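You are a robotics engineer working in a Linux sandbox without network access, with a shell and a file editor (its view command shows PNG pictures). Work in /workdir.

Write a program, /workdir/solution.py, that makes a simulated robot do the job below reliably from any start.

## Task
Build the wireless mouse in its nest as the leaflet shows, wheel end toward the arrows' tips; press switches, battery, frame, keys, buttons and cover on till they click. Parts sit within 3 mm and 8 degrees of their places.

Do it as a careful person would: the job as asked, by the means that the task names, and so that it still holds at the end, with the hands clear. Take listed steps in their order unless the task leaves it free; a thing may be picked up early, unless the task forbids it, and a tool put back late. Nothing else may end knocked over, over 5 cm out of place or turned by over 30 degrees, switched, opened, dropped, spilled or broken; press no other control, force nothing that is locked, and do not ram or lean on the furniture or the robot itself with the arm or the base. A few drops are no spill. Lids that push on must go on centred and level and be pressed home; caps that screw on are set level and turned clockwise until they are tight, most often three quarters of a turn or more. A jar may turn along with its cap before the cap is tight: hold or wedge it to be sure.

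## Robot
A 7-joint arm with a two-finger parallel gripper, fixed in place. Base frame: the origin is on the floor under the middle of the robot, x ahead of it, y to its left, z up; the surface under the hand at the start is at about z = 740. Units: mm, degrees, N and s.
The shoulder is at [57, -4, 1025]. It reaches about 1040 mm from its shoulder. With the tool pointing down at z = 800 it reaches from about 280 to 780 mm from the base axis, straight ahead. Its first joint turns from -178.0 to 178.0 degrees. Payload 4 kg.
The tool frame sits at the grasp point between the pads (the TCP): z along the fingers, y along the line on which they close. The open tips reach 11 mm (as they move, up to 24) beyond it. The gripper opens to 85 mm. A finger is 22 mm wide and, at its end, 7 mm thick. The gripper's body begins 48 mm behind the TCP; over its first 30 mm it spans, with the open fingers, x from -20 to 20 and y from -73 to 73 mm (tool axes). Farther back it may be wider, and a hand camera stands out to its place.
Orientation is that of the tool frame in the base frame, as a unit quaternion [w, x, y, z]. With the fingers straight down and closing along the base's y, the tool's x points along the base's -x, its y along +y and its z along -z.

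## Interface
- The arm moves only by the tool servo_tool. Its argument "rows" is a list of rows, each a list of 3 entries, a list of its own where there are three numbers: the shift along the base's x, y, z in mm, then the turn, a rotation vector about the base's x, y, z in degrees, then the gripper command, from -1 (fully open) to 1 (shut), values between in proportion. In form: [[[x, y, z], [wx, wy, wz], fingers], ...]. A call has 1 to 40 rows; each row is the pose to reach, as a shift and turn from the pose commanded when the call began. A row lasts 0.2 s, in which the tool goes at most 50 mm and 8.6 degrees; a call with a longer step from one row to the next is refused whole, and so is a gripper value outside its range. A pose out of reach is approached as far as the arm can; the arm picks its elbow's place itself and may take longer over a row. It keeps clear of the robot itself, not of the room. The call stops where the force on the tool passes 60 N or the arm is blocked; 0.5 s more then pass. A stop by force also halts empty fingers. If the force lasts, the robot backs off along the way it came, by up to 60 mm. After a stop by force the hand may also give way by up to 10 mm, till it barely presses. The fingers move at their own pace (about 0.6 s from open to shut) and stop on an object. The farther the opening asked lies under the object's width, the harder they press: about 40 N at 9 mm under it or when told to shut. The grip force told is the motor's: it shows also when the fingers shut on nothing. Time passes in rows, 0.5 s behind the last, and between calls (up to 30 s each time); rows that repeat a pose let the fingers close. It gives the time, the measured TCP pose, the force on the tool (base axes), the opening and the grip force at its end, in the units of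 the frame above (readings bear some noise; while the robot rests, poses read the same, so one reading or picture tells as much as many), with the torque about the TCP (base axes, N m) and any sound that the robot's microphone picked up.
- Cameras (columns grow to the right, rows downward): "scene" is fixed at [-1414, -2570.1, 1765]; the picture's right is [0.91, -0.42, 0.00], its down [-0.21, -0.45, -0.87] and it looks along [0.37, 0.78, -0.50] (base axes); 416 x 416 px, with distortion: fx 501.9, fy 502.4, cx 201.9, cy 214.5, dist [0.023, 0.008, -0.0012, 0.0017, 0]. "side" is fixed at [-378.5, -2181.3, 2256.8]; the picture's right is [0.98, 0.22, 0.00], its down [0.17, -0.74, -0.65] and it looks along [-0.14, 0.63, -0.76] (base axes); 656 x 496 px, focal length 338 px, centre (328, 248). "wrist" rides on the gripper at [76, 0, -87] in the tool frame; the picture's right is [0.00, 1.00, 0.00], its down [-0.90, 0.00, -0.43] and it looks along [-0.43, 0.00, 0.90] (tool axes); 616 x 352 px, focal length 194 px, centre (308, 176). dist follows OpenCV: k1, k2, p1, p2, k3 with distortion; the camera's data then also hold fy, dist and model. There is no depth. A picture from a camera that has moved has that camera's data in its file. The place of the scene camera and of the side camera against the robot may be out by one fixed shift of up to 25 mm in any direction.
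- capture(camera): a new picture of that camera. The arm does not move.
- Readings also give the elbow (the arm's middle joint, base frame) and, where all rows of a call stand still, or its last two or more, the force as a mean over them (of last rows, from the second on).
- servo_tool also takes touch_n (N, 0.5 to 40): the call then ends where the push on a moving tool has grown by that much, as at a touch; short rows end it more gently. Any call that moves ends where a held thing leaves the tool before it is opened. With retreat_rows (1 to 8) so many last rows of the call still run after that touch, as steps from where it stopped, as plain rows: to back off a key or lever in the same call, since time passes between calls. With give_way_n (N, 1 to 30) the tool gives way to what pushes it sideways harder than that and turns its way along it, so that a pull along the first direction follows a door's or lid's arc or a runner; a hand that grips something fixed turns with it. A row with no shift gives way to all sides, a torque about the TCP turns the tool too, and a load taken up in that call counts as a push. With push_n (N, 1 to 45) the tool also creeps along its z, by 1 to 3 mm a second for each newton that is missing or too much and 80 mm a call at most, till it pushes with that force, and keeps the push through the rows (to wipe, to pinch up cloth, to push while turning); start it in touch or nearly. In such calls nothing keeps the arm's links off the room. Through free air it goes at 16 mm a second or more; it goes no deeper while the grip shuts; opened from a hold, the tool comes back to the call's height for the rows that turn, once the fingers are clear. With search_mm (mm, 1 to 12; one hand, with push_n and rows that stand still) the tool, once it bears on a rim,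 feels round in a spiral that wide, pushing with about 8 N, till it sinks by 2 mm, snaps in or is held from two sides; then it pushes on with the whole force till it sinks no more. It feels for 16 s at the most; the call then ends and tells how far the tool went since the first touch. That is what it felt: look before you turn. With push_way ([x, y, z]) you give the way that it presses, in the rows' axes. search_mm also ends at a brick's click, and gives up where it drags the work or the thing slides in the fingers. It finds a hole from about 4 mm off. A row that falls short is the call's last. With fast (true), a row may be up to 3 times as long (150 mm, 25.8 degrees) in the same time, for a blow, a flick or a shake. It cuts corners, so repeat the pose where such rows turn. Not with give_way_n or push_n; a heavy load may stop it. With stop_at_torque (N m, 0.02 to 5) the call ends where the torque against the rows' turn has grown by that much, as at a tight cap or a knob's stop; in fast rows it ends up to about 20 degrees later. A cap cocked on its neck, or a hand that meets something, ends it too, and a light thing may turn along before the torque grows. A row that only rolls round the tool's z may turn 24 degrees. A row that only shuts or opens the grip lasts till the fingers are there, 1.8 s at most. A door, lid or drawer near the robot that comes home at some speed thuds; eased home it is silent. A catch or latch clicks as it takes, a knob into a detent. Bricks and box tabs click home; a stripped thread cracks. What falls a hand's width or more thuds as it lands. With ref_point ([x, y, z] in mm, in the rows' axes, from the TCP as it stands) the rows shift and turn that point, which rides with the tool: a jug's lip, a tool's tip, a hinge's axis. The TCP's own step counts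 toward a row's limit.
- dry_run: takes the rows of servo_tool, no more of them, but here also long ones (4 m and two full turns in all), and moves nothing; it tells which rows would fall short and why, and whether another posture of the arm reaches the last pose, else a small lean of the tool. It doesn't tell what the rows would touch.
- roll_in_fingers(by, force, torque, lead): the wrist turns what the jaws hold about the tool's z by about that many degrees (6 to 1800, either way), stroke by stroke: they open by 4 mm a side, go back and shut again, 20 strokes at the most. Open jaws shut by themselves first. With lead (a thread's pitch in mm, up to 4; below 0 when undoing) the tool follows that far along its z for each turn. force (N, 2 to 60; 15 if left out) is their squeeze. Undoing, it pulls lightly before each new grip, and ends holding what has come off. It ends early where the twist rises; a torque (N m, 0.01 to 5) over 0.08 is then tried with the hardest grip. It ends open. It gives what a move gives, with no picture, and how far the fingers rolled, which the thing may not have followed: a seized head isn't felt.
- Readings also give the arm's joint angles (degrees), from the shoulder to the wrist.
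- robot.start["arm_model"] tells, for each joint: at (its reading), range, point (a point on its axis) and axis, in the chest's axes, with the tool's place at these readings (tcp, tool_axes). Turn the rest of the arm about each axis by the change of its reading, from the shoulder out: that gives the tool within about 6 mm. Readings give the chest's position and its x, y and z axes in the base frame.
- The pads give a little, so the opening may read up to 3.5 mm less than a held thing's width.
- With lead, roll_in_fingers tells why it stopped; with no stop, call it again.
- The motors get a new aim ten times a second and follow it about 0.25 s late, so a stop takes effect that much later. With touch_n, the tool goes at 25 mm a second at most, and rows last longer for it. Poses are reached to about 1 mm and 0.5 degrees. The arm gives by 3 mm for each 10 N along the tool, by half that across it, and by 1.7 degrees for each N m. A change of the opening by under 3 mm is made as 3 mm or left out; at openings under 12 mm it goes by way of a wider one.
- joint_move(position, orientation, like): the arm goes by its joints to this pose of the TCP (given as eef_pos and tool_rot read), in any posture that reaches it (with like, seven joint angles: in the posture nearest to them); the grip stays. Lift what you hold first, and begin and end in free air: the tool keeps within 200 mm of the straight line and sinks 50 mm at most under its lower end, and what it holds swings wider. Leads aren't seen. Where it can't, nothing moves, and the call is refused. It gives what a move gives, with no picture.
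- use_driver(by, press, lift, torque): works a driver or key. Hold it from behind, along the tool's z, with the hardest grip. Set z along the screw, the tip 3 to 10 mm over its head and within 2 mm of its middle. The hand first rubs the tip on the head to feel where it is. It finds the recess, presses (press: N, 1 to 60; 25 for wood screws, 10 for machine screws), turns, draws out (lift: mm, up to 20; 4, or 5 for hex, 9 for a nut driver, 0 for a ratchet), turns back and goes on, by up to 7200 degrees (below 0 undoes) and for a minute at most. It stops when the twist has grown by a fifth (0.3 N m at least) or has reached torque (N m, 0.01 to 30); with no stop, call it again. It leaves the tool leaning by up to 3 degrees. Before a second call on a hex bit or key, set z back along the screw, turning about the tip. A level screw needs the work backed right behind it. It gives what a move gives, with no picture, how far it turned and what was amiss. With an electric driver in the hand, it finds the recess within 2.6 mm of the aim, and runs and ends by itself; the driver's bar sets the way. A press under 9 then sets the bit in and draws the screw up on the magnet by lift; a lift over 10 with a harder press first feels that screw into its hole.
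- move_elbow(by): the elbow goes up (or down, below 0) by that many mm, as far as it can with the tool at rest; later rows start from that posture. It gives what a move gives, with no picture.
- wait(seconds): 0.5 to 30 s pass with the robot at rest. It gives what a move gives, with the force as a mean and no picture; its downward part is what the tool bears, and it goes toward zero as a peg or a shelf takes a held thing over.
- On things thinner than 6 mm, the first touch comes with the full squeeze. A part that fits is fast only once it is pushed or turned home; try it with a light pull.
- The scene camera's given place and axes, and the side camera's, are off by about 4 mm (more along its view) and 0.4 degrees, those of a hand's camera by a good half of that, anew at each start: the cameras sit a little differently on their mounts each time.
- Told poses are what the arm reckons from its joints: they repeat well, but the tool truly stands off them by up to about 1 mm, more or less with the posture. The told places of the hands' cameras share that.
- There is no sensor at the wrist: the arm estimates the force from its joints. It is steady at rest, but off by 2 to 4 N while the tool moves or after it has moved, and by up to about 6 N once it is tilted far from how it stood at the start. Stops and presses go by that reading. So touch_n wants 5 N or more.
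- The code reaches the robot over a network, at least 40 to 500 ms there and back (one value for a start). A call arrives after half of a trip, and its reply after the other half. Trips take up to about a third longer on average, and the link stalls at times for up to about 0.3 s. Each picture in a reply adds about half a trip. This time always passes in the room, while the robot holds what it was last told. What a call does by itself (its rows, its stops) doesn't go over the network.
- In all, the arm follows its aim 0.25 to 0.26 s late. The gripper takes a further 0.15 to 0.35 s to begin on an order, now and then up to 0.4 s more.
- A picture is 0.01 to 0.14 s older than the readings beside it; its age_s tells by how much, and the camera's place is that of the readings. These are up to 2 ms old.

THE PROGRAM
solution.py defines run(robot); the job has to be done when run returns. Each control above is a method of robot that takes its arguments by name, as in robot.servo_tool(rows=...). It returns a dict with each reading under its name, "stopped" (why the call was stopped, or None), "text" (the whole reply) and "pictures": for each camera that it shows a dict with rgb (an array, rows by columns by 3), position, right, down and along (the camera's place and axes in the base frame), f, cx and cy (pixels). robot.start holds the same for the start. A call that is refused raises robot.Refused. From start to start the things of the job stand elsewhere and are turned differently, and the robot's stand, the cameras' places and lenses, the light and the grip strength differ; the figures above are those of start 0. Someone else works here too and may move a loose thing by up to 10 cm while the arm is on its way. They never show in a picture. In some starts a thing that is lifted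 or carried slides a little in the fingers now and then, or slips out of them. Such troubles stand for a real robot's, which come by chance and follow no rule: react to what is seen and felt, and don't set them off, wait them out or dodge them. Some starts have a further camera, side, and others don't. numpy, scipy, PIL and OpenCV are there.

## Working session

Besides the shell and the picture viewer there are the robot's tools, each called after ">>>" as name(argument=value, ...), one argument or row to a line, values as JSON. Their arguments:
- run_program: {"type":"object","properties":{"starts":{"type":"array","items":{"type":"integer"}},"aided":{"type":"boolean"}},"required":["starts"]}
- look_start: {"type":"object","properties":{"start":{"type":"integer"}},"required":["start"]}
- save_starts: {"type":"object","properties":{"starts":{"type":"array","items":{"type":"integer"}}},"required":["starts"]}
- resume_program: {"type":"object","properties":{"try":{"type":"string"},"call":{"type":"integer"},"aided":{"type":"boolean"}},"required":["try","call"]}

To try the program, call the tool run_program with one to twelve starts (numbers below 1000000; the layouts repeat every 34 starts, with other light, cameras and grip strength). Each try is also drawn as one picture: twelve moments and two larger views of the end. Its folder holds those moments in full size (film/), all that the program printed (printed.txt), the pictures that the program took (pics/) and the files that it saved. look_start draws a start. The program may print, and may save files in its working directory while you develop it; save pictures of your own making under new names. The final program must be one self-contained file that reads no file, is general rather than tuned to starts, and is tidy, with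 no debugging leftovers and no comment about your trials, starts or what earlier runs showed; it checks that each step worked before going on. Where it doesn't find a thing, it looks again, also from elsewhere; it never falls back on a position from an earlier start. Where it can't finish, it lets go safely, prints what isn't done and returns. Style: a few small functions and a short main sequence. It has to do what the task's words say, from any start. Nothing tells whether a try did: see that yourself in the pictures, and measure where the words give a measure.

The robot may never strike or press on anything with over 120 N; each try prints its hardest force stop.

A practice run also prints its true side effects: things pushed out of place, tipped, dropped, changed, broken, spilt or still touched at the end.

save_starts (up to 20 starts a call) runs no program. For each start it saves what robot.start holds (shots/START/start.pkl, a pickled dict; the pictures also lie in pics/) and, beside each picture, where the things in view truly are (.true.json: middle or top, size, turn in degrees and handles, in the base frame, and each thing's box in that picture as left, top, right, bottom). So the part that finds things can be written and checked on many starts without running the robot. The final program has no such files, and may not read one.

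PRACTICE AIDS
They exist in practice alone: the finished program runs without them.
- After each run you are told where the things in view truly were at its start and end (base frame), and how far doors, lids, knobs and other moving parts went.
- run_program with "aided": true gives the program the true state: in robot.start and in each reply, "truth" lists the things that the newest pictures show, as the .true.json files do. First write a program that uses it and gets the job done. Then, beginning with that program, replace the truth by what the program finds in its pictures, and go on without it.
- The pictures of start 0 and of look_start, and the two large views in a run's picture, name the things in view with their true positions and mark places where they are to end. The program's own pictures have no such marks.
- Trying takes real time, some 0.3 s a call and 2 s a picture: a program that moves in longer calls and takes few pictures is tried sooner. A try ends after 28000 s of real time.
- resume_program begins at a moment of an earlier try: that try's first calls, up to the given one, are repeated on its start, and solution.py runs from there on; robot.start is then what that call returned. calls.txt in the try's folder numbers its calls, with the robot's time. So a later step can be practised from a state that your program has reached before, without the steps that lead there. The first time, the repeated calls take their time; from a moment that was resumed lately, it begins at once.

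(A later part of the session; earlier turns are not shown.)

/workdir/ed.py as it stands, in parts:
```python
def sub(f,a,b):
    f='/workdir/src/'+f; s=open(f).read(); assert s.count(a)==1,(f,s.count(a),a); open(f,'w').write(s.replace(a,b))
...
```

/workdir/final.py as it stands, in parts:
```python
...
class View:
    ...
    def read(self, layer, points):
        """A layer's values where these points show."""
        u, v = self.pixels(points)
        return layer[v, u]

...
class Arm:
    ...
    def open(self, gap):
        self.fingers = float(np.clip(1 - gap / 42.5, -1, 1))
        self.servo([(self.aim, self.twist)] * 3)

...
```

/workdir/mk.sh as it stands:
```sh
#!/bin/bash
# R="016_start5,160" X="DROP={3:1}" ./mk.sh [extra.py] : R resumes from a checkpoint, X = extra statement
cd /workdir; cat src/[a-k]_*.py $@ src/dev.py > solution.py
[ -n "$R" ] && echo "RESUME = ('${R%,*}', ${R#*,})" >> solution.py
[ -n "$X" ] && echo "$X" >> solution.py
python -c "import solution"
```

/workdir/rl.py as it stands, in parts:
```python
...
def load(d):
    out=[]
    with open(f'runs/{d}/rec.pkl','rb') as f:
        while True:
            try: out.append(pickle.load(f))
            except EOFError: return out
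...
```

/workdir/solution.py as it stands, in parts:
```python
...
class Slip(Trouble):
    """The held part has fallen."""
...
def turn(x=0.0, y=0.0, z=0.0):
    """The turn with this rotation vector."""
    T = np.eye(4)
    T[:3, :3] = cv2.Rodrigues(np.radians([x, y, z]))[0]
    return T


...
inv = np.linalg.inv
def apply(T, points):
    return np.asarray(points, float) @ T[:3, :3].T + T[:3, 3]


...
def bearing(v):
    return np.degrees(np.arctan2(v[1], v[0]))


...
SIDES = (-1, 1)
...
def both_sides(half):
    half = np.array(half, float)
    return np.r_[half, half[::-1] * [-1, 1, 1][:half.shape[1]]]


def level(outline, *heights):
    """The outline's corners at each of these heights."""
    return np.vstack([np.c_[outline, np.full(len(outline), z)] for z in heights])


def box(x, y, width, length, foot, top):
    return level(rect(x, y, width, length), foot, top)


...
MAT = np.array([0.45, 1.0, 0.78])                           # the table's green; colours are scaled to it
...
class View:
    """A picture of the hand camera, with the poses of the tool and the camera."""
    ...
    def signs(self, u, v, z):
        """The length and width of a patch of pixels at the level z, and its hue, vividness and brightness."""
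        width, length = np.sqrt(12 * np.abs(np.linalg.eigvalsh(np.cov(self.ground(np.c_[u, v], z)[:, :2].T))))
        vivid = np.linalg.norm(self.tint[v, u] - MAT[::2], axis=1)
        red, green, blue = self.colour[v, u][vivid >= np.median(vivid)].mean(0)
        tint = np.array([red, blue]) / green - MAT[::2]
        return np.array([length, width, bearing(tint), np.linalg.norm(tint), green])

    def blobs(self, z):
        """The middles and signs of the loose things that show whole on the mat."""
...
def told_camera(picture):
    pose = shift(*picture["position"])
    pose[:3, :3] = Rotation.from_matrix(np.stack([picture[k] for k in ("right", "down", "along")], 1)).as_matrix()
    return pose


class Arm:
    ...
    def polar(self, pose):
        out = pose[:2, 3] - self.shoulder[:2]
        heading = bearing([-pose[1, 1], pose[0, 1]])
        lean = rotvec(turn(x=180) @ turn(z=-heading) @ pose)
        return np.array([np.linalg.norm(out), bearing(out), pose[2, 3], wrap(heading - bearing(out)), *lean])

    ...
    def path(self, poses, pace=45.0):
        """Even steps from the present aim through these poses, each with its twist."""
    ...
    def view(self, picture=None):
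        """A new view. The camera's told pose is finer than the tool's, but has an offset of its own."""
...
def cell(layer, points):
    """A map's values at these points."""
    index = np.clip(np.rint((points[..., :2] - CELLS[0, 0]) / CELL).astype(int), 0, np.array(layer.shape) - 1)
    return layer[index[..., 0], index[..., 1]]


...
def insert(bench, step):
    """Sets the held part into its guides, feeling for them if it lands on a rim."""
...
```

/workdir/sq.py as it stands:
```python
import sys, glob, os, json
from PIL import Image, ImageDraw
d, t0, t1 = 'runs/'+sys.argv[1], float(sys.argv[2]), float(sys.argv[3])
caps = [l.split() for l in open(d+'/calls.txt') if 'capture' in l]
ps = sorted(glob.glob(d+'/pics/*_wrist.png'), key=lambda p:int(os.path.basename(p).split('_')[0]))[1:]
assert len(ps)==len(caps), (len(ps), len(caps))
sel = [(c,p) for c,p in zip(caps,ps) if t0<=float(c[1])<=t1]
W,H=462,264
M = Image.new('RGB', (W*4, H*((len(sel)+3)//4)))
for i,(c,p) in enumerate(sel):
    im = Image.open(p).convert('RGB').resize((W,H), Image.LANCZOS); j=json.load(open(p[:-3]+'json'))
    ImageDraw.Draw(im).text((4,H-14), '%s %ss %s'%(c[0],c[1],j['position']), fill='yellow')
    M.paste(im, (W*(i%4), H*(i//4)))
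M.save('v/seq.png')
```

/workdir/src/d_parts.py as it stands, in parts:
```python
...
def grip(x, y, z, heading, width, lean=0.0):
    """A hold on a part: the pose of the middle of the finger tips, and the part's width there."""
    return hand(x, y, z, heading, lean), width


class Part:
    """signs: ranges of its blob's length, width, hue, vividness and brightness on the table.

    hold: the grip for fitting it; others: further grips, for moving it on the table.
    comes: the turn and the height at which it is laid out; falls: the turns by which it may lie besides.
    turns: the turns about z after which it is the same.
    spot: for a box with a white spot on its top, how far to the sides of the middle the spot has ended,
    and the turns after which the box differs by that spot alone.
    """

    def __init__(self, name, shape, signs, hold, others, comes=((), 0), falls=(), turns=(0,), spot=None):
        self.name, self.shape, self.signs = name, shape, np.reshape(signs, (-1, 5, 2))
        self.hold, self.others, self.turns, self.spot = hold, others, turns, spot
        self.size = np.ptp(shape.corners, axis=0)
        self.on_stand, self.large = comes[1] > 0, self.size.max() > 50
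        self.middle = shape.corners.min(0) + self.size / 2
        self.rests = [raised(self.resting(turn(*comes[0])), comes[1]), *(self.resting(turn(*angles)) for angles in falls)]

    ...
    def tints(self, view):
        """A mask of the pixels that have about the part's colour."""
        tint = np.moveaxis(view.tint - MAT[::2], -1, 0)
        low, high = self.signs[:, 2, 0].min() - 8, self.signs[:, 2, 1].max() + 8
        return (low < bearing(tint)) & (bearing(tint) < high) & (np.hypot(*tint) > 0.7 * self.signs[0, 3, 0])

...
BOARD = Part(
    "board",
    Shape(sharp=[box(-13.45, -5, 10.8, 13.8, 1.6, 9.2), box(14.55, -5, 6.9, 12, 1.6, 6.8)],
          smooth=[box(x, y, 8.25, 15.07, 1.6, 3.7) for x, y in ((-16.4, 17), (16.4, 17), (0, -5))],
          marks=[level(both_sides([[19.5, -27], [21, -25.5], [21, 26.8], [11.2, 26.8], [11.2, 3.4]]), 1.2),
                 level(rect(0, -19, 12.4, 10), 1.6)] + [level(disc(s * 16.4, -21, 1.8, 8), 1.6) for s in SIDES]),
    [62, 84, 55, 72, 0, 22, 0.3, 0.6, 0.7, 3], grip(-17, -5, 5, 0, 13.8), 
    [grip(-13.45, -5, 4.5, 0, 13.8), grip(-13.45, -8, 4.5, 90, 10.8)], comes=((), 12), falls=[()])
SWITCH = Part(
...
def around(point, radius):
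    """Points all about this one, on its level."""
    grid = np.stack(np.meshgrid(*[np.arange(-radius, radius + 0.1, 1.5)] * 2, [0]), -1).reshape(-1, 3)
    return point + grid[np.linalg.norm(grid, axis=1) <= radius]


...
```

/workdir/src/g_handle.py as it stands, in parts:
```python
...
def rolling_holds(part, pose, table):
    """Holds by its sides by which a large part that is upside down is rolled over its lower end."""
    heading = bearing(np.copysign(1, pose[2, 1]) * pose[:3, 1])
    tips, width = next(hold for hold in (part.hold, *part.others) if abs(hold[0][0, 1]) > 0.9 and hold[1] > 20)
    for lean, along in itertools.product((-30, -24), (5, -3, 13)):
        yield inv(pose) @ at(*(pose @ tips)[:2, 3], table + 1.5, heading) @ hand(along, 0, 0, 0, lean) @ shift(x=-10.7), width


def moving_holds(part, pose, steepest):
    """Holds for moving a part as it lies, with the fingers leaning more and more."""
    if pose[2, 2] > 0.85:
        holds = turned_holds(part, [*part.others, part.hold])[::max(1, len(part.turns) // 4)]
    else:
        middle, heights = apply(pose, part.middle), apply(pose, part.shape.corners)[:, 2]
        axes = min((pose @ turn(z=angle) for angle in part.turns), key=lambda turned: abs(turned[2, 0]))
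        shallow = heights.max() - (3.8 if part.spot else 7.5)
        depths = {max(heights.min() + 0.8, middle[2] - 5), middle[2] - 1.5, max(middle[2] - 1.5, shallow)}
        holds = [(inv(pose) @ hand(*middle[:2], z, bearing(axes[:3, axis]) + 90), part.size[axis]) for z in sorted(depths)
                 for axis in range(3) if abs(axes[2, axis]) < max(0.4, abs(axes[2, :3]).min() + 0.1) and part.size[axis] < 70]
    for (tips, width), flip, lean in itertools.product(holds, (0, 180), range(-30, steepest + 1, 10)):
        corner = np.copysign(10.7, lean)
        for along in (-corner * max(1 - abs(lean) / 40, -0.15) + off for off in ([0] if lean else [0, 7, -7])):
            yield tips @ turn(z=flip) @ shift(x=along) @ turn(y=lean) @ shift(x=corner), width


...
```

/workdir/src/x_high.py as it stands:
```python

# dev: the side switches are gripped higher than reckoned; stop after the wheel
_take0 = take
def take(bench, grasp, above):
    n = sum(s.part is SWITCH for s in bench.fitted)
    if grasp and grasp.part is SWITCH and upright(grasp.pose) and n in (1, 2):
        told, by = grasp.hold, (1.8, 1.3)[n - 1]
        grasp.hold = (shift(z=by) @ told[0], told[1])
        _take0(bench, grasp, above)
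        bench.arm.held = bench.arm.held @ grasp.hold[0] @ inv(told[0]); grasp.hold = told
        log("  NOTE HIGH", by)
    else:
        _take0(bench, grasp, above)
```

>>> run_program(
  starts=[244,272,33,26,72,73],
  aided=true,
)

```text
start 244: the program ran to its end; ended at 327 s after 206 calls; force stops 0; side effects: none; picture: runs/058_start244/film.png
truly, at the start (base frame, mm): mouse bottom middle [436.0, 44.0, 749.0], turned 5.0 degrees; sensor lens middle [571.0, 264.0, 746.0], turned 166.0 degrees; mouse board middle [637.0, 133.0, 757.0], turned -68.0 degrees; scroll wheel middle [505.0, 196.0, 758.0], turned 5.0 degrees; micro switch middle [501.0, 305.0, 743.0], turned -40.0 degrees; battery pack middle [656.0, -331.0, 746.0], turned -16.0 degrees; mouse frame middle [564.0, -135.0, 748.0], turned -90.0 degrees; speed key middle [450.0, -150.0, 743.0], turned 86.0 degrees; left mouse button middle [696.0, -142.0, 748.0], turned -179.0 degrees; right mouse button middle [333.0, -318.0, 748.0], turned 171.0 degrees; palm cover middle [384.0, -210.0, 748.0], turned -53.0 degrees; trackball board middle [594.0, -435.0, 757.0], turned -90.0 degrees; board rest middle [594.0, -435.0, 746.0], turned -90.0 degrees
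truly, at the end (base frame, mm): mouse bottom middle [584.0, -20.0, 759.0], turned -90.0 degrees; sensor lens middle [581.0, -20.0, 759.0], turned 90.0 degrees; mouse board middle [620.0, 85.0, 748.0], turned 100.0 degrees; scroll wheel middle [505.0, 196.0, 758.0], turned 5.0 degrees; brass weight middle [481.0, -127.0, 747.0], turned -90.0 degrees; brass weight middle [642.0, -151.0, 747.0], turned 94.0 degrees; micro switch middle [501.0, 305.0, 743.0], turned -40.0 degrees; micro switch middle [655.0, -84.0, 743.0], turned 92.0 degrees; micro switch middle [690.0, 269.0, 743.0], turned 79.0 degrees; mouse frame middle [564.0, -135.0, 748.0], turned -90.0 degrees; speed key middle [450.0, -150.0, 743.0], turned 86.0 degrees; right mouse button middle [333.0, -318.0, 748.0], turned 171.0 degrees; palm cover middle [384.0, -210.0, 748.0], turned -53.0 degrees; board rest middle [630.0, 130.0, 746.0], turned -68.0 degrees; wheel stand middle [505.0, 196.0, 750.0], turned -85.0 degrees; mouse leaflet middle [880.0, -27.0, 873.0], turned -92.0 degrees
Stopped: no board is to be seen. Not fitted: board, switch, switch, switch, wheel, weight, weight, weight, battery, frame, key, key, left button, right button, cover

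start 272: the program ran to its end; ended at 667 s after 360 calls; force stops 0; side effects: none; picture: runs/058_start272/film.png
truly, at the start (base frame, mm): mouse bottom middle [510.0, 145.0, 749.0], turned 113.0 degrees; sensor lens middle [459.0, 3.0, 746.0], turned -115.0 degrees; mouse board middle [547.0, 258.0, 757.0], turned -62.0 degrees; scroll wheel middle [691.0, 359.0, 758.0], turned -13.0 degrees; brass weight middle [658.0, -66.0, 747.0], turned -118.0 degrees; brass weight middle [666.0, -121.0, 747.0], turned -48.0 degrees; micro switch middle [370.0, 338.0, 743.0], turned 28.0 degrees; micro switch middle [461.0, 55.0, 743.0], turned -140.0 degrees; battery pack middle [745.0, -314.0, 746.0], turned -8.0 degrees; mouse frame middle [564.0, -85.0, 748.0], turned -90.0 degrees; speed key middle [383.0, -223.0, 743.0], turned 13.0 degrees; left mouse button middle [674.0, -210.0, 748.0], turned -45.0 degrees; right mouse button middle [358.0, -40.0, 748.0], turned -69.0 degrees; palm cover middle [572.0, -198.0, 748.0], turned -76.0 degrees; board rest middle [540.0, 254.0, 746.0], turned -62.0 degrees; wheel stand middle [691.0, 359.0, 750.0], turned -103.0 degrees
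truly, at the end (base frame, mm): mouse bottom middle [584.0, 30.0, 759.0], turned -89.0 degrees; sensor lens middle [581.0, 30.0, 759.0], turned 91.0 degrees; mouse board middle [600.0, 30.0, 763.0], turned -89.0 degrees; scroll wheel middle [618.0, 31.0, 766.0], turned 0.0 degrees; brass weight middle [296.0, -267.0, 747.0], turned -128.0 degrees; brass weight middle [658.0, -66.0, 747.0], turned -118.0 degrees; brass weight middle [666.0, -121.0, 747.0], turned -48.0 degrees; micro switch middle [617.0, 14.0, 763.0], turned 90.0 degrees; micro switch middle [616.0, 47.0, 763.0], turned 89.0 degrees; micro switch middle [595.0, 30.0, 763.0], turned 90.0 degrees; mouse frame middle [564.0, -85.0, 748.0], turned -90.0 degrees; speed key middle [383.0, -223.0, 743.0], turned 13.0 degrees; left mouse button middle [674.0, -210.0, 748.0], turned -45.0 degrees; right mouse button middle [358.0, -40.0, 748.0], turned -69.0 degrees; palm cover middle [552.0, -280.0, 748.0], turned -98.0 degrees; board rest middle [540.0, 254.0, 746.0], turned -62.0 degrees
The mouse is built.

start 33: the program ran to its end; ended at 555 s after 295 calls; force stops 0; side effects: none; picture: runs/058_start33/film.png
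truly, at the start (base frame, mm): mouse bottom middle [663.0, 5.0, 749.0], turned -176.0 degrees; sensor lens middle [512.0, 119.0, 746.0], turned -168.0 degrees; mouse board middle [490.0, -29.0, 757.0], turned -93.0 degrees; scroll wheel middle [630.0, 120.0, 758.0], turned 8.0 degrees; brass weight middle [558.0, -79.0, 747.0], turned 85.0 degrees; brass weight middle [532.0, -460.0, 747.0], turned 36.0 degrees; micro switch middle [624.0, 217.0, 743.0], turned 22.0 degrees; battery pack middle [738.0, -404.0, 746.0], turned 95.0 degrees; mouse frame middle [389.0, -135.0, 748.0], turned -103.0 degrees; speed key middle [422.0, -294.0, 743.0], turned -4.0 degrees; left mouse button middle [529.0, -382.0, 748.0], turned 82.0 degrees; right mouse button middle [398.0, -477.0, 748.0], turned -172.0 degrees; palm cover middle [493.0, -301.0, 748.0], turned -37.0 degrees; board rest middle [482.0, -29.0, 746.0], turned -93.0 degrees; trackball board middle [594.0, -585.0, 757.0], turned -90.0 degrees
truly, at the end (base frame, mm): mouse bottom middle [584.0, -170.0, 759.0], turned -90.0 degrees; sensor lens middle [581.0, -170.0, 759.0], turned 90.0 degrees; mouse board middle [600.0, -170.0, 763.0], turned -90.0 degrees; scroll wheel middle [618.0, -170.0, 766.0], turned 1.0 degrees; brass weight middle [558.0, -79.0, 747.0], turned 85.0 degrees; brass weight middle [532.0, -460.0, 747.0], turned 36.0 degrees; micro switch middle [595.0, -170.0, 763.0], turned 91.0 degrees; micro switch middle [616.0, -153.0, 763.0], turned 90.0 degrees; micro switch middle [617.0, -186.0, 763.0], turned 90.0 degrees; mouse frame middle [389.0, -135.0, 748.0], turned -103.0 degrees; speed key middle [422.0, -294.0, 743.0], turned -4.0 degrees; left mouse button middle [529.0, -382.0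, 748.0], turned 82.0 degrees; right mouse button middle [398.0, -477.0, 748.0], turned -172.0 degrees; palm cover middle [493.0, -301.0, 748.0], turned -37.0 degrees; board rest middle [482.0, -29.0, 746.0], turned -93.0 degrees; wheel stand middle [630.0, 120.0, 750.0], turned -82.0 degrees
The mouse is built.

start 26: the program ran to its end; ended at 860 s after 417 calls; force stops 0; side effects: none; picture: runs/058_start26/film.png
truly, at the start (base frame, mm): mouse bottom middle [208.0, 505.0, 749.0], turned 84.0 degrees; sensor lens middle [428.0, 808.0, 746.0], turned 113.0 degrees; mouse board middle [309.0, 653.0, 757.0], turned -18.0 degrees; scroll wheel middle [259.0, 737.0, 758.0], turned 72.0 degrees; micro switch middle [378.0, 787.0, 743.0], turned 105.0 degrees; micro switch middle [350.0, 582.0, 743.0], turned -19.0 degrees; battery pack middle [607.0, 393.0, 746.0], turned 1.0 degrees; mouse frame middle [517.0, 410.0, 748.0], turned -45.0 degrees; speed key middle [563.0, 134.0, 743.0], turned 72.0 degrees; left mouse button middle [596.0, 236.0, 748.0], turned -82.0 degrees; right mouse button middle [353.0, 325.0, 748.0], turned 33.0 degrees; palm cover middle [315.0, 425.0, 748.0], turned -128.0 degrees; trackball board middle [763.0, 218.0, 757.0], turned -45.0 degrees
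truly, at the end (base frame, mm): mouse bottom middle [463.0, 505.0, 759.0], turned -44.0 degrees; mouse board middle [474.0, 516.0, 763.0], turned -45.0 degrees; brass weight middle [480.0, 330.0, 747.0], turned -136.0 degrees; brass weight middle [677.0, 250.0, 747.0], turned -34.0 degrees; mouse frame middle [517.0, 410.0, 748.0], turned -45.0 degrees; speed key middle [593.0, 310.0, 743.0], turned 66.0 degrees; speed key middle [563.0, 134.0, 743.0], turned 72.0 degrees; left mouse button middle [596.0, 236.0, 748.0], turned -82.0 degrees; right mouse button middle [353.0, 325.0, 748.0], turned 33.0 degrees; palm cover middle [315.0, 425.0, 748.0], turned -128.0 degrees; board rest middle [306.0, 645.0, 746.0], turned -18.0 degrees
The mouse is built.

start 72: the program ran to its end; ended at 702 s after 388 calls; force stops 0; side effects: none; picture: runs/058_start72/film.png
truly, at the start (base frame, mm): mouse bottom middle [273.0, 425.0, 749.0], turned -87.0 degrees; sensor lens middle [253.0, 705.0, 746.0], turned -71.0 degrees; mouse board middle [227.0, 544.0, 757.0], turned -28.0 degrees; scroll wheel middle [282.0, 633.0, 758.0], turned 71.0 degrees; micro switch middle [275.0, 736.0, 743.0], turned 97.0 degrees; battery pack middle [493.0, 167.0, 746.0], turned 163.0 degrees; mouse frame middle [457.0, 359.0, 748.0], turned -22.0 degrees; speed key middle [413.0, 149.0, 743.0], turned 142.0 degrees; speed key middle [432.0, 613.0, 743.0], turned 76.0 degrees; left mouse button middle [596.0, 332.0, 748.0], turned 15.0 degrees; right mouse button middle [592.0, 450.0, 748.0], turned -19.0 degrees; palm cover middle [569.0, 248.0, 748.0], turned 38.0 degrees; board rest middle [224.0, 537.0, 746.0], turned -28.0 degrees; wheel stand middle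 [282.0, 633.0, 750.0], turned -19.0 degrees
truly, at the end (base frame, mm): mouse bottom middle [427.0, 470.0, 759.0], turned -45.0 degrees; sensor lens middle [425.0, 467.0, 759.0], turned 135.0 degrees; mouse board middle [439.0, 481.0, 763.0], turned -45.0 degrees; brass weight middle [383.0, 244.0, 747.0], turned -84.0 degrees; battery pack middle [493.0, 167.0, 746.0], turned 163.0 degrees; mouse frame middle [457.0, 359.0, 748.0], turned -22.0 degrees; speed key middle [413.0, 149.0, 743.0], turned 142.0 degrees; left mouse button middle [596.0, 332.0, 748.0], turned 15.0 degrees; palm cover middle [569.0, 248.0, 748.0], turned 38.0 degrees; board rest middle [224.0, 537.0, 746.0], turned -28.0 degrees; wheel stand middle [282.0, 633.0, 750.0], turned -19.0 degrees
The mouse is built.

start 73: the program ran to its end; ended at 627 s after 323 calls; force stops 0; side effects: none; picture: runs/058_start73/film.png
truly, at the start (base frame, mm): mouse bottom middle [400.0, -112.0, 749.0], turned 117.0 degrees; sensor lens middle [405.0, 308.0, 746.0], turned 80.0 degrees; mouse board middle [467.0, 131.0, 757.0], turned -83.0 degrees; scroll wheel middle [603.0, 294.0, 758.0], turned -25.0 degrees; brass weight middle [614.0, -158.0, 747.0], turned 99.0 degrees; brass weight middle [538.0, -251.0, 747.0], turned -130.0 degrees; micro switch middle [362.0, 275.0, 743.0], turned 128.0 degrees; micro switch middle [404.0, 232.0, 743.0], turned -62.0 degrees; battery pack middle [524.0, -303.0, 746.0], turned 108.0 degrees; mouse frame middle [628.0, -74.0, 748.0], turned -91.0 degrees; speed key middle [393.0, 9.0, 743.0], turned -106.0 degrees; speed key middle [528.0, -176.0, 743.0], turned -104.0 degrees; left mouse button middle [434.0, -349.0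, 748.0], turned 81.0 degrees; right mouse button middle [634.0, -264.0, 748.0], turned -146.0 degrees; palm cover middle [294.0, -221.0, 748.0], turned -48.0 degrees; board rest middle [459.0, 130.0, 746.0], turned -83.0 degrees
truly, at the end (base frame, mm): mouse bottom middle [534.0, 30.0, 759.0], turned -90.0 degrees; sensor lens middle [531.0, 30.0, 759.0], turned -90.0 degrees; mouse board middle [550.0, 31.0, 763.0], turned -90.0 degrees; scroll wheel middle [567.0, 31.0, 766.0], turned 0.0 degrees; brass weight middle [530.0, 112.0, 747.0], turned -101.0 degrees; brass weight middle [614.0, -158.0, 747.0], turned 99.0 degrees; brass weight middle [538.0, -251.0, 747.0], turned -130.0 degrees; micro switch middle [567.0, 15.0, 763.0], turned 90.0 degrees; micro switch middle [567.0, 47.0, 763.0], turned 89.0 degrees; micro switch middle [545.0, 31.0, 763.0], turned 92.0 degrees; battery pack middle [524.0, -303.0, 746.0], turned 108.0 degrees; mouse frame middle [628.0, -74.0, 748.0], turned -91.0 degrees; speed key middle [393.0, 9.0, 743.0], turned -106.0 degrees; speed key middle [528.0, -176.0, 743.0], turned -104.0 degrees; left mouse button middle [434.0, -349.0, 748.0], turned 81.0 degrees; right mouse button middle [634.0, -264.0, 748.0], turned -146.0 degrees
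The mouse is built.
```

```bash
cd /workdir; sed -n '/== board/,$p' runs/058_start244/out.txt | cut -c1-200 | head -40; for s in 272 33 26 72 73; do echo "# $s"; grep -h "HIGH\|DEPTH\|SEARCH\|PRESSED\|TROUBLE\|^== [sw]" runs/058_start$s/out.txt | sed -n '/== switch/,$p' | tr '\n' ' ' | cut -c1-900; echo; done; python sq.py 058_start244 160 215
```

```text
== board call 99
  examine board blob 1 0.67 True True [637.5  132.94 750.71] -67.72 1.0 T[ 0.4 -0.1 -1.1] y0 t0 z[752.0, 761.0]
  grasp skew 0 roll 0 play 12 crowd 0.0 [585.04 -82.25  -0.  ] 13.8
  grip t 183.4 14.0 13.8 [0.05 0.21 0.04] hover 0.6 [-0.03  0.04 -0.67]
  held [ 0.09  0.06 -0.04] [ 0.05 -0.05  0.24] 0.6 slid -0.2 0.63 T[ 0.7  0.  -0.1] y0 t0 z[774.0, 784.0]
  TROUBLE 109 it slipped out of the fingers t 187.0 in nest [-30.79  14.77  74.49]
  changed [np.int64(12), np.int64(0)]
  examine board point 2 0.19 True True [601.71   0.07 750.71] -181.64 1.0 T[-18.3 -84.8   7.9] y78 t169 z[737.0, 758.0]
  examine board new 2 0.14 True True [624.81  94.93 750.71] -265.64 1.0 T[4.9 9.9 7.9] y-6 t169 z[737.0, 758.0]
  examine board point 2 0.24 True True [ 589.23 -442.99  750.71] -269.96 1.0 T-
  NOTE survey
  examine board blob 2 0.27 True True [644.9  132.63 750.71] 22.01 1.0 T[24.9 47.5  7.9] y-78 t169 z[737.0, 758.0]
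  examine board blob 2 0.25 True True [ 604.01 -432.4   738.71] -3.48 1.0 T-
  NOTE survey
  examine board blob 2 0.26 True True [640.49 139.97 738.71] 22.32 1.0 T[20.5 54.9 -4.1] y-78 t169 z[737.0, 758.0]
  examine board blob 2 0.25 True True [ 593.74 -444.36  738.71] 89.7 1.0 T-
  examine board point 2 0.2 True True [595.79   1.63 738.71] 86.28 1.0 T[-24.1 -83.4  -4.1] y-14 t169 z[737.0, 758.0]
  examine board new 2 0.16 True True [624.52  96.6  750.71] -252.01 1.0 T[ 4.6 11.6  7.9] y8 t169 z[737.0, 758.0]
GAVE UP no board is to be seen
# 272
== switch call 123   DEPTH [-0.15  0.07  2.48]   PRESSED [0.63 0.1  0.35] CLICK == switch call 198   TROUBLE 225 the fingers missed it t 426.9 in nest [341.99 -94.61  20.98]   NOTE HIGH 1.8   DEPTH [-0.29  0.82  2.76]   PRESSED [1.33 0.26 0.26] CLICK == switch call 264   NOTE HIGH 1.3   DEPTH [0.   0.49 1.58]   PRESSED [0.15 0.03 0.16] CLICK == wheel call 319   DEPTH [-0.57  0.68 -0.27] 

# 33
== switch call 111   DEPTH [0.04 0.01 2.68]   PRESSED [ 0.32 -0.98 -0.04] CLICK == switch call 161   NOTE HIGH 1.8   DEPTH [0.28 1.02 2.16]   PRESSED [ 1.2  -0.07 -0.15] CLICK == switch call 213   NOTE HIGH 1.3   DEPTH [0.56 0.2  1.77]   PRESSED [ 1.43 -0.19 -0.04] CLICK == wheel call 269   DEPTH [-0.16  0.49  0.31] 

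# 26
== switch call 143   DEPTH [0.08 0.69 1.38]   PRESSED [0.59 0.93 0.43] CLICK == switch call 199   NOTE HIGH 1.8   DEPTH [-0.07  1.04  2.29]   PRESSED [0.66 1.47 0.13] CLICK == switch call 275   TROUBLE 287 it slipped out of the fingers t 594.9 in nest [-199.17  -77.27   68.35]   NOTE HIGH 1.3   DEPTH [-0.33  0.97  1.02]   PRESSED [0.47 0.21 0.13] CLICK == wheel call 375   DEPTH [-0.02  0.55 -0.68] 

# 72
== switch call 131   DEPTH [-0.37  0.05  2.47]   PRESSED [0.29 0.67 0.44] CLICK == switch call 183   TROUBLE 227 the fingers missed it t 408.8 in nest [-250.75 -157.2    20.97]   TROUBLE 244 the fingers missed it t 441.0 in nest [-250.89 -157.2    20.67]   NOTE HIGH 1.8   NOTE HIGH 1.8   DEPTH [-0.4   0.41  1.92]   PRESSED [0.54 1.02 0.04] CLICK == switch call 300   NOTE HIGH 1.3   DEPTH [-0.21  0.62  1.66]   PRESSED [0.55 0.91 0.34] CLICK == wheel call 361   DEPTH [0.2  0.03 0.39] 

# 73
== switch call 128   DEPTH [-0.14  0.89  2.14]   PRESSED [ 0.8  -0.46  0.09] CLICK == switch call 192   NOTE HIGH 1.8   DEPTH [-0.32  0.73  1.94]   PRESSED [ 1.1   0.13 -0.  ] CLICK == switch call 244   NOTE HIGH 1.3   DEPTH [-0.46  0.12  1.43]   PRESSED [ 0.31 -0.77 -0.1 ] CLICK == wheel call 299   DEPTH [-0.19  0.25 -0.21] 
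```

View /workdir/v/seq.png

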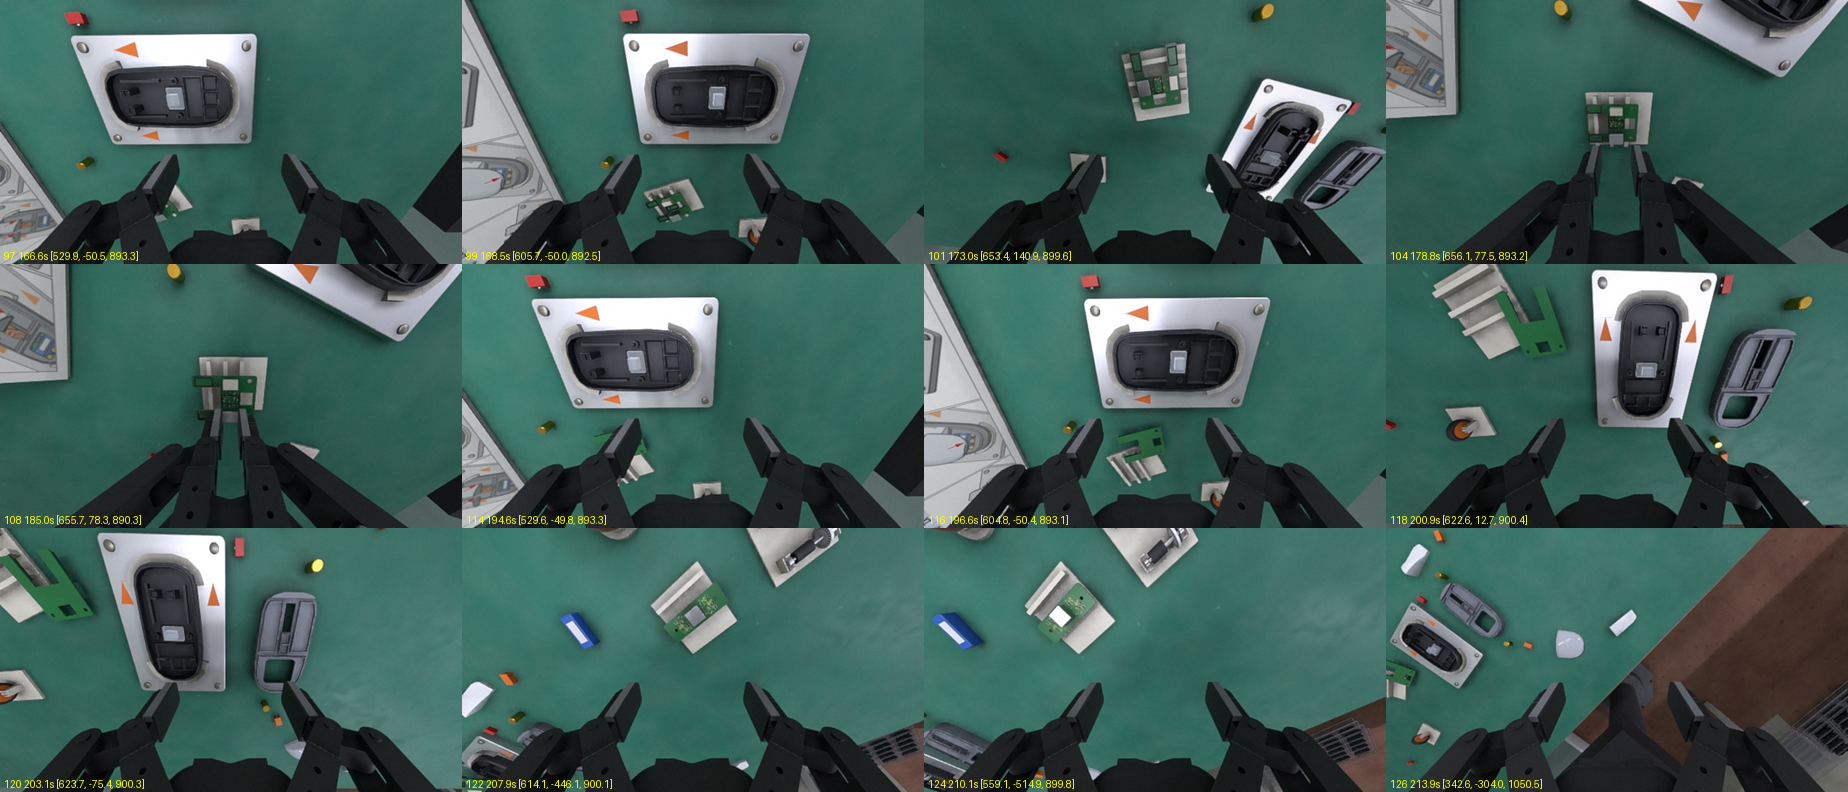

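```bash
cd /workdir && python - <<'F'
import glob,re,collections
cnt=collections.Counter(); tot=collections.Counter()
for f in sorted(glob.glob('runs/0[2-5][0-9]_*/out.txt')):
    L=open(f).read().split('\n'); cur=None
    for i,l in enumerate(L):
        if l.startswith('=='): cur=l[3:].split(' call')[0]; tot[cur]+=1
        if 'TROUBLE' in l and ('slipped' in l or 'DROPPED' in l or 'slid' in l):
            if 'slipped' in l: cnt[cur]+=1
            if cur=='board':
                print(f[5:-8],l.strip()[:110]); print('     ',' | '.join(re.sub(r'\[[^\]]*\] \S+ \S+ T','T',x.strip())[:90] for x in L[i+1:i+5] if 'examine' in x or 'in nest' in x or 'nest' in x)[:260])
print({k:(cnt[k],tot[k]) for k in tot})
F
cat src/x_plate.py; cat src/x_flip.py; grep -n "BOARD" src/[a-k]_*.py
```

```text
042_start26 TROUBLE 165 DROPPED t 364.2 in nest [-16.8   10.45  54.34]
      on nest 0.71 0.62 [ 0.58 12.32  7.  ] [-0.62 15.7  13.05] -44.66 [-0.01 -0.01  1.  ] T[0.1
042_start36 TROUBLE 176 DROPPED t 409.6 in nest [-17.23   9.86  55.93]
      on nest 0.68 0.62 [ 1.94 12.38  7.  ] [ 0.33 15.54 13.34] -44.25 [-0.01 -0.01  1.  ] T[-0.
042_start41 TROUBLE 126 DROPPED t 251.0 in nest [-38.49 -36.1   72.84]
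      on nest 0.56 0.72 [-61.38 -33.42  -7.  ] [-60.46 -36.27   2.76] -72.23 [0.25 0.05 0.97] T[
042_start52 TROUBLE 254 DROPPED t 491.1 in nest [  3.57 -24.46  75.75]
      on nest 0.68 0.61 [ 19.42 -22.36   9.  ] [ 18.5  -17.3   16.22] -24.9 [-0.15  0.05  0.99] 
053_start229 TROUBLE 183 it slipped out of the fingers t 356.3 in nest [-104.24   -1.06   74.2 ]
      on nest 0.34 0.04 [10.12 -3.06  5.  ] [ 0.6  -0.69 12.56] -38.61 [-0.53  0.2   0.83] T[ 50 | examine board point 2 0.26 True True T[-10.8  -5.2  -2.3] y-8 t0 z[740.0, 749.0] | examine board new 2 0.49 True True T[-0.8  0.6 -2.3] y1 t0 z[740.0, 749.0]
058_start244 TROUBLE 109 it slipped out of the fingers t 187.0 in nest [-30.79  14.77  74.49]
      examine board point 2 0.19 True True T[-18.3 -84.8   7.9] y78 t169 z[737.0, 758.0] | examine board new 2 0.14 True True T[4.9 9.9 7.9] y-6 t169 z[737.0, 758.0] | examine board point 2 0.24 True True T-
{'bottom': (6, 88), 'lens': (4, 88), 'board': (2, 85), 'switch': (28, 237), 'wheel': (0, 76), 'weight': (5, 224), 'battery': (3, 67), 'frame': (1, 66), 'key': (16, 137), 'left button': (1, 64), 'right button': (1, 55), 'cover': (3, 53), 'cover 48': (0, 1), 'left button 69': (0, 1), 'frame 95': (0, 1), 'bottom 117': (0, 1), 'right button 139': (0, 1), 'board 164': (0, 1), 'drop switch': (0, 12), 'drop key': (0, 8), 'drop weight': (0, 8), 'drop battery': (0, 4)}
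def build(bench, first=0):
    if not first:
        prepare(bench)
        for k in range(3):
            checkpoint(bench, k); install(bench, STEPS[k])
    checkpoint(bench, 3)
    arm = bench.arm; rng = np.random.default_rng(int(bench.nest[0, 3] * 1000 + bench.nest[1, 3]) // 5000)
    if PLATE_FIRST:
        install(bench, STEPS[3])
    else:
      for k in (3, 12, 7, 10, 1 * 4, 12, 8, 3):
        step = STEPS[k]; near = None; bench.failed = []
        while True:
            p = rng.uniform([-52, -78], [52, 78]); yaw = rng.uniform(-50, 50)
            if abs(p[0]) > 36 or abs(p[1]) > 66 or (abs(p[0]) > 30 and abs(p[1]) > 50): break
        log('== drop', step.part.name, 'call', REC.n, p)
        try:
            pick_up(bench, step.part, step.hold, near)
            bench.travel(bench.nest @ shift(*p, 14) @ turn(z=yaw) @ inv(arm.held)); let_go(arm, arm.gap + 15); arm.servo([(arm.aim, arm.twist)] * 3)
        except Trouble as t: log('  TROUBLE before', t)
        for attempt in range(1, 13):
            try:
                near = recover(bench, step, False); found = examine(bench, step.part, near, lost=True)
                log('  NOTE rescued in', attempt, bool(found)); break
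            except Trouble as t:
                log('  TROUBLE', REC.n, t, 'in nest', (inv(bench.nest) @ arm.tool @ shift(z=tip_depth(arm.gap)))[:3, 3], arm.reading['stopped'], arm.reading['wrist_force'])
        else: log('  NOTE NOT RESCUED'); break
    park(bench)
PLATE_FIRST = False


def build(bench, first=0):
    arm = bench.arm
    for part in FLIP:
        log('==', part.name, REC.n)
        try:
            for _ in range(3):
                pose, view = locate(bench, part, bench.left[-1][1] if _ else None)
                grasps = [easiest(bench, view, part, pose, rolling_holds(part, pose @ turn(s * 0.01), bench.table)) for s in SIDES]
                grasps = [g for g in grasps if g and g.crowding(bench, view) < 2]
                if grasps and pose[2, 3] < bench.table + 5: break
                take(bench, easiest(bench, view, part, pose, turned_holds(part, [part.hold])), view); set_down(bench, 0)
            take(bench, grasps[0], view)
            set_down(bench, ROLLED)
            overlook(bench, bench.left[-1][1]); log('  VIEW', REC.n); overlook(bench, bench.left[-1][1], 0.55); log('  VIEW', REC.n, truth(part, at(*bench.left[-1][1])))
        except Trouble as t:
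            log('  TROUBLE', t); withdraw(bench)
    checkpoint(bench, 0)
src/d_parts.py:65:BOARD = Part(
src/d_parts.py:117:PARTS = [BOTTOM, LENS, BOARD, SWITCH, WHEEL, WEIGHT, BATTERY, FRAME, KEY, LEFT, RIGHT, COVER]
src/h_fit.py:20:    Step(BOARD, (0, 15.55, 7.8), 10.5, 2),
```

```bash
cd /workdir && mkdir -p bak/src_058 && cp src/* bak/src_058/ && cat ed.py && sed -n '/^def examine(/,/^def changes/p' src/g_handle.py && cat rl.py && sed -n 105,113p runs/058_start244/calls.txt && python - <<'F'
from PIL import Image; import numpy as np, glob, pickle, sys
sys.path.insert(0,'.')
import solution as S
for run,calls in (('058_start244',(118,120,101)),('053_start229',None)):
    R=[]; f=open('runs/%s/rec.pkl'%run,'rb')
    try:
        while True: R.append(pickle.load(f))
    except EOFError: pass
    calls=calls or [k for k in range(184,200) if R[k][0]=='capture']
    for k in calls:
        p=R[k][2]['pictures']['wrist']; v=S.View(p,S.told_camera(p)@S.inv(S.MOUNT),S.MOUNT,85)
        t=np.moveaxis(v.tint-S.MAT[::2],-1,0); h=S.bearing(t); r=np.hypot(*t)
        m=(h<-80)&(h>-170)&(r>0.17)&v.open
        print(run,k,m.sum(),np.percentile(h[m],[5,50,95]).round(),np.percentile(r[m],[5,50,95]).round(2),np.percentile(v.colour[m][:,1],[5,50,95]).round(2))
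        v.loose=v.thing; print('   ',[s.round(2) for _,s in v.blobs(746) if s[0]>35])
F
```

```text
def sub(f,a,b):
    f='/workdir/src/'+f; s=open(f).read(); assert s.count(a)==1,(f,s.count(a),a); open(f,'w').write(s.replace(a,b))
def between(f,a,b,new):
    f='/workdir/src/'+f; s=open(f).read(); i=s.index(a); j=s.index(b,i) if b else len(s); open(f,'w').write(s[:i]+new+s[j:])
def examine(bench, part, point, lost=False):
    """Looks closely for the part about a point of the table; gives its pose and the view, or None.

    It is sought at the blobs that resemble it, then at the point and, if it was lost there, wherever something new lies.
    A second view is taken if the first leaves a doubt, or if the part may have fallen over.
    """
    views, point = [view := overlook(bench, point)], np.r_[point[:2], bench.table]
    blobs = [middle for middle, signs in view.things if part.resembles(signs) and np.linalg.norm(middle - point) < 50 + 60 * lost]
    blobs.sort(key=lambda middle: np.linalg.norm(middle - point))
    places = [("blob", around(np.r_[middle[:2], bench.table], 14)) for middle in blobs] or [("point", around(point, 14))]
    if lost:
        points = around(point, 90)
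        new = cell(bench.ever_bare, points) & view.read(view.loose & part.tints(view), points + [0, 0, 3])
        places.append(("new", points[new]))
    disturbed = part.rests[1:] and any(kind is part and np.linalg.norm(point - left) < 110 for kind, left in bench.left)
    for reason, points in places:
        if not len(points):
            continue
        pose, score = search(part, part.rests[:1], [view], points)
        if score < 0.42 or disturbed or not shows_colour(view, part, pose):
            views = views if views[1:] else [view, overlook(bench, point, 0.55)]
            rests = [rest for rest in part.rests if disturbed or upright(rest) or not part.large]
            pose, score = search(part, rests, views, points)
        if reason == "new" and part.large and score < 0.4 and len(points) > 150:
            leaning = search_tilted(bench, part, views, np.median(points, 0) + [0, 0, 8])
            pose, score = leaning if leaning[1] > max(score + 0.08, 0.36) else (pose, score)
        twin = {LEFT: RIGHT, RIGHT: LEFT}.get(part)
        rival = search(twin, twin.rests[:1], views, points)[1] - 0.1 * (not upright(pose)) if twin else 0
        least = max(rival, 0.31 if reason == "blob" or part.large else 0.38)
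        coloured = any(shows_colour(each, part, pose) for each in views)
        alone = any(stands_alone(each, part, pose) for each in views)
        log("  examine", part.name, reason, len(views), score, coloured, alone, pose[:3, 3], bearing(pose[:, 1]) - 90, pose[2, 2], truth(part, pose))
        if score > least and coloured and (alone or reason != "point") and not bench.on_nest(pose[:3, 3]):
            view.others = view.thing & ~silhouette(view, part, pose, 3)
            return right_way_round(bench, part, pose, view) if part.spot else pose, view
    return None


def changes(bench, view, before):
import pickle,glob,numpy as np,cv2
np.set_printoptions(suppress=True,precision=2,linewidth=190)
def load(d):
    out=[]
    with open(f'runs/{d}/rec.pkl','rb') as f:
        while True:
            try: out.append(pickle.load(f))
            except EOFError: return out
def pics(d):
    out=[]; last=None
    for i,(n,kw,r) in enumerate(load(d)):
        if 'eef_pos' in r: last=r
        if n=='capture':
            p=dict(r['pictures']['wrist']); p['truth']=r.get('truth'); p['last']=last; p['call']=i; out.append(p)
    return out
def grid(ims,nc):
    h=max(i.shape[0] for i in ims); w=max(i.shape[1] for i in ims)
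    ims=[cv2.copyMakeBorder(np.ascontiguousarray(i),0,h-i.shape[0],0,w-i.shape[1],cv2.BORDER_CONSTANT) for i in ims]
    while len(ims)%nc: ims.append(np.zeros_like(ims[0]))
    return np.vstack([np.hstack(ims[i:i+nc]) for i in range(0,len(ims),nc)])
105 181.8 s servo_tool
106 183.4 s servo_tool
107 185.0 s servo_tool
108 185.0 s capture
109 187.0 s servo_tool
110 188.6 s servo_tool
111 190.4 s servo_tool
112 192.8 s servo_tool
113 194.5 s servo_tool
058_start244 118 3832 [-117. -113.  -96.] [0.19 0.24 0.27] [0.64 1.02 1.06]
    [array([109.13,  66.5 ,  29.27,   0.41,   1.05])]
058_start244 120 4457 [-130. -115. -110.] [0.2  0.25 0.28] [0.48 0.99 1.03]
    []
058_start244 101 393 [-114. -100.  -81.] [0.17 0.23 0.5 ] [0.42 0.83 0.98]
    [array([70.98, 60.97, 11.85,  0.41,  1.42])]
053_start229 188 334 [-119. -106.  -94.] [0.18 0.22 0.28] [0.45 0.81 0.9 ]
    []
053_start229 190 645 [-117. -103.  -89.] [0.17 0.21 0.24] [0.39 0.73 0.83]
    [array([38.85, 15.22, 10.66,  0.29,  1.08])]
053_start229 192 46 [-100.  -82.  -80.] [0.26 0.51 0.59] [0.33 0.4  0.51]
    [array([47.53, 37.22, 14.41,  0.36,  1.45]), array([46.97, 45.37,  5.14,  0.5 ,  1.28])]
053_start229 194 1105 [-112. -104.  -81.] [0.17 0.21 0.55] [0.41 0.83 0.92]
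    [array([62.26, 42.67,  0.53,  0.52,  1.04])]
053_start229 197 1485 [-121. -113.  -94.] [0.18 0.24 0.28] [0.36 0.7  0.81]
    [array([ 48.67,  34.3 , -11.86,   0.2 ,   0.93])]
```

```bash
cd /workdir && python - <<'F'
from ed import *
sub('d_parts.py','''    hold: the grip for fitting it; others: further grips, for moving it on the table.
''','''    hold: the grip for fitting it; others: further grips, for moving it on the table.
    beneath: grips on the part turned upside down about y, where it isn't enough to take it like a box.
''')
sub('d_parts.py','falls=(), turns=(0,), spot=None):','falls=(), turns=(0,), spot=None, beneath=()):')
sub('d_parts.py','''        self.size = np.ptp(shape.corners, axis=0)
''','''        self.beneath = [(turn(y=180) @ tips, width) for tips, width in beneath]
        self.size = np.ptp(shape.corners, axis=0)
''')
sub('d_parts.py','''        """A mask of the pixels that have about the part's colour."""''','''        """A mask of the pixels that have about the colour of the part itself, as in its last row of signs."""''')
sub('d_parts.py','''        low, high = self.signs[:, 2, 0].min() - 8, self.signs[:, 2, 1].max() + 8
        return (low < bearing(tint)) & (bearing(tint) < high) & (np.hypot(*tint) > 0.7 * self.signs[0, 3, 0])''',
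'''        low, high = self.signs[-1, 2] + [-8, 8]
        return (low < bearing(tint)) & (bearing(tint) < high) & (np.hypot(*tint) > 0.7 * self.signs[-1, 3, 0])''')
sub('d_parts.py','''          marks=[level(both_sides([[19.5, -27]''','''          blocks=[box(0, -5.5, 40, 15, 1.2, 1.5)] + [box(s * 16.1, 13, 8.8, 26, 1.2, 1.5) for s in SIDES],
          marks=[level(both_sides([[19.5, -27]''')
sub('d_parts.py','''    [62, 84, 55, 72, 0, 22, 0.3, 0.6, 0.7, 3], grip(-17, -5, 5, 0, 13.8),
    [grip(-13.45, -5, 4.5, 0, 13.8), grip(-13.45, -8, 4.5, 90, 10.8)], comes=((), 12), falls=[()])''',
'''    [[62, 84, 55, 72, 0, 22, 0.3, 0.6, 0.7, 3], [40, 75, 30, 60, -130, -95, 0.2, 0.4, 0.5, 1.4]], grip(-17, -5, 5, 0, 13.8),
    [grip(-13.45, -5, 4.5, 0, 13.8), grip(-13.45, -8, 4.5, 90, 10.8)], comes=((), 12), falls=[(), (0, -175)],
    beneath=[grip(0, 0, -4.5, 90, 42), *(grip(s * 16.1, 17, -4.5, 90, 9.8) for s in SIDES)])''')
sub('g_handle.py','''def examine(bench, part, point, lost=False):''','''def newly_covered(bench, view, part, point):
    """Points about this one at which something of the part's colour has come to lie."""
    points = around(point, 140 if part is BOARD else 90)
    tinted = view.read(view.loose & part.tints(view), points + [0, 0, 3])
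    if part is BOARD and tinted.sum() > 40:     # its green shows on top of other things, too
        return around(np.median(points[tinted], 0), 14)
    return points[tinted & cell(bench.ever_bare, points)]


def examine(bench, part, point, lost=False):''')
sub('g_handle.py','''        points = around(point, 90)
        new = cell(bench.ever_bare, points) & view.read(view.loose & part.tints(view), points + [0, 0, 3])
        places.append(("new", points[new]))''','''        places.append(("new", newly_covered(bench, view, part, point)))''')
sub('g_handle.py','for hold in (part.hold, *part.others) if abs','for hold in (*part.beneath, part.hold, *part.others) if abs')
sub('g_handle.py','''[::max(1, len(part.turns) // 4)]
    else:''','''[::max(1, len(part.turns) // 4)]
    elif pose[2, 2] < -0.85 and part.beneath:
        holds = part.beneath
    else:''')
F
cat > src/x_lost.py <<'F'

# dev: resume right after a slip
_pick0 = pick_up; _once = [1]
def pick_up(bench, *a):
    if _once and _once.pop():
        arm = bench.arm; arm.reading = REC.start; arm.aim = arm.tool; arm.fingers = 1.0; arm.twist = arm.polar(arm.aim)[3]
        raise Slip("resumed")
    return _pick0(bench, *a)
F
R="058_start244,99" X="LAST=4" ./mk.sh src/x_lost.py && python - <<'F'
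import sys; sys.path.insert(0,'/workdir')
import solution as S, numpy as np
B=S.BOARD; r=B.rests[2]
print(B.size,B.middle); print(S.apply(r,[[-8.05,-5,9.2],[-18.85,-5,9.2],[11.1,-5,6.8],[18,-5,6.8]]))
for p in S.PARTS: print(p.name,p.signs[:,2].tolist(),p.signs[:,3,0].tolist())
F
```

```text
Traceback (most recent call last):
  File "<stdin>", line 18, in <module>
  File "/workdir/ed.py", line 2, in sub
    f='/workdir/src/'+f; s=open(f).read(); assert s.count(a)==1,(f,s.count(a),a); open(f,'w').write(s.replace(a,b))
                                                  ^^^^^^^^^^^^^
AssertionError: ('/workdir/src/d_parts.py', 0, '    [62, 84, 55, 72, 0, 22, 0.3, 0.6, 0.7, 3], grip(-17, -5, 5, 0, 13.8),\n    [grip(-13.45, -5, 4.5, 0, 13.8), grip(-13.45, -8, 4.5, 90, 10.8)], comes=((), 12), falls=[()])')
Traceback (most recent call last):
  File "<stdin>", line 3, in <module>
IndexError: list index out of range
```

>>> resume_program(
  try="058_start244",
  call=109,
  aided=true,
)

```text
start 244: the program ran to its end; ended at 353 s after 101 calls; force stops 0; side effects: none; picture: runs/059_start244/film.png
truly, at the start (base frame, mm): mouse bottom middle [436.0, 44.0, 749.0], turned 5.0 degrees; sensor lens middle [571.0, 264.0, 746.0], turned 166.0 degrees; mouse board middle [637.0, 133.0, 757.0], turned -68.0 degrees; scroll wheel middle [505.0, 196.0, 758.0], turned 5.0 degrees; micro switch middle [501.0, 305.0, 743.0], turned -40.0 degrees; battery pack middle [656.0, -331.0, 746.0], turned -16.0 degrees; mouse frame middle [564.0, -135.0, 748.0], turned -90.0 degrees; speed key middle [450.0, -150.0, 743.0], turned 86.0 degrees; left mouse button middle [696.0, -142.0, 748.0], turned -179.0 degrees; right mouse button middle [333.0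, -318.0, 748.0], turned 171.0 degrees; palm cover middle [384.0, -210.0, 748.0], turned -53.0 degrees; trackball board middle [594.0, -435.0, 757.0], turned -90.0 degrees; board rest middle [594.0, -435.0, 746.0], turned -90.0 degrees
truly, at the end (base frame, mm): mouse bottom middle [584.0, -20.0, 759.0], turned -90.0 degrees; sensor lens middle [581.0, -20.0, 759.0], turned 90.0 degrees; mouse board middle [620.0, 85.0, 748.0], turned 100.0 degrees; scroll wheel middle [505.0, 196.0, 758.0], turned 5.0 degrees; brass weight middle [481.0, -127.0, 747.0], turned -90.0 degrees; brass weight middle [642.0, -151.0, 747.0], turned 94.0 degrees; micro switch middle [501.0, 305.0, 743.0], turned -40.0 degrees; micro switch middle [655.0, -84.0, 743.0], turned 92.0 degrees; micro switch middle [690.0, 269.0, 743.0], turned 79.0 degrees; mouse frame middle [564.0, -135.0, 748.0], turned -90.0 degrees; speed key middle [450.0, -150.0, 743.0], turned 86.0 degrees; right mouse button middle [333.0, -318.0, 748.0], turned 171.0 degrees; palm cover middle [384.0, -210.0, 748.0], turned -53.0 degrees; board rest middle [630.0, 130.0, 746.0], turned -68.0 degrees; wheel stand middle [505.0, 196.0, 750.0], turned -85.0 degrees; mouse leaflet middle [880.0, -27.0, 873.0], turned -92.0 degrees
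Stopped: no board is to be seen. Not fitted: board, switch, switch, switch, wheel, weight, weight, weight, battery, frame, key, key, left button, right button, cover
```

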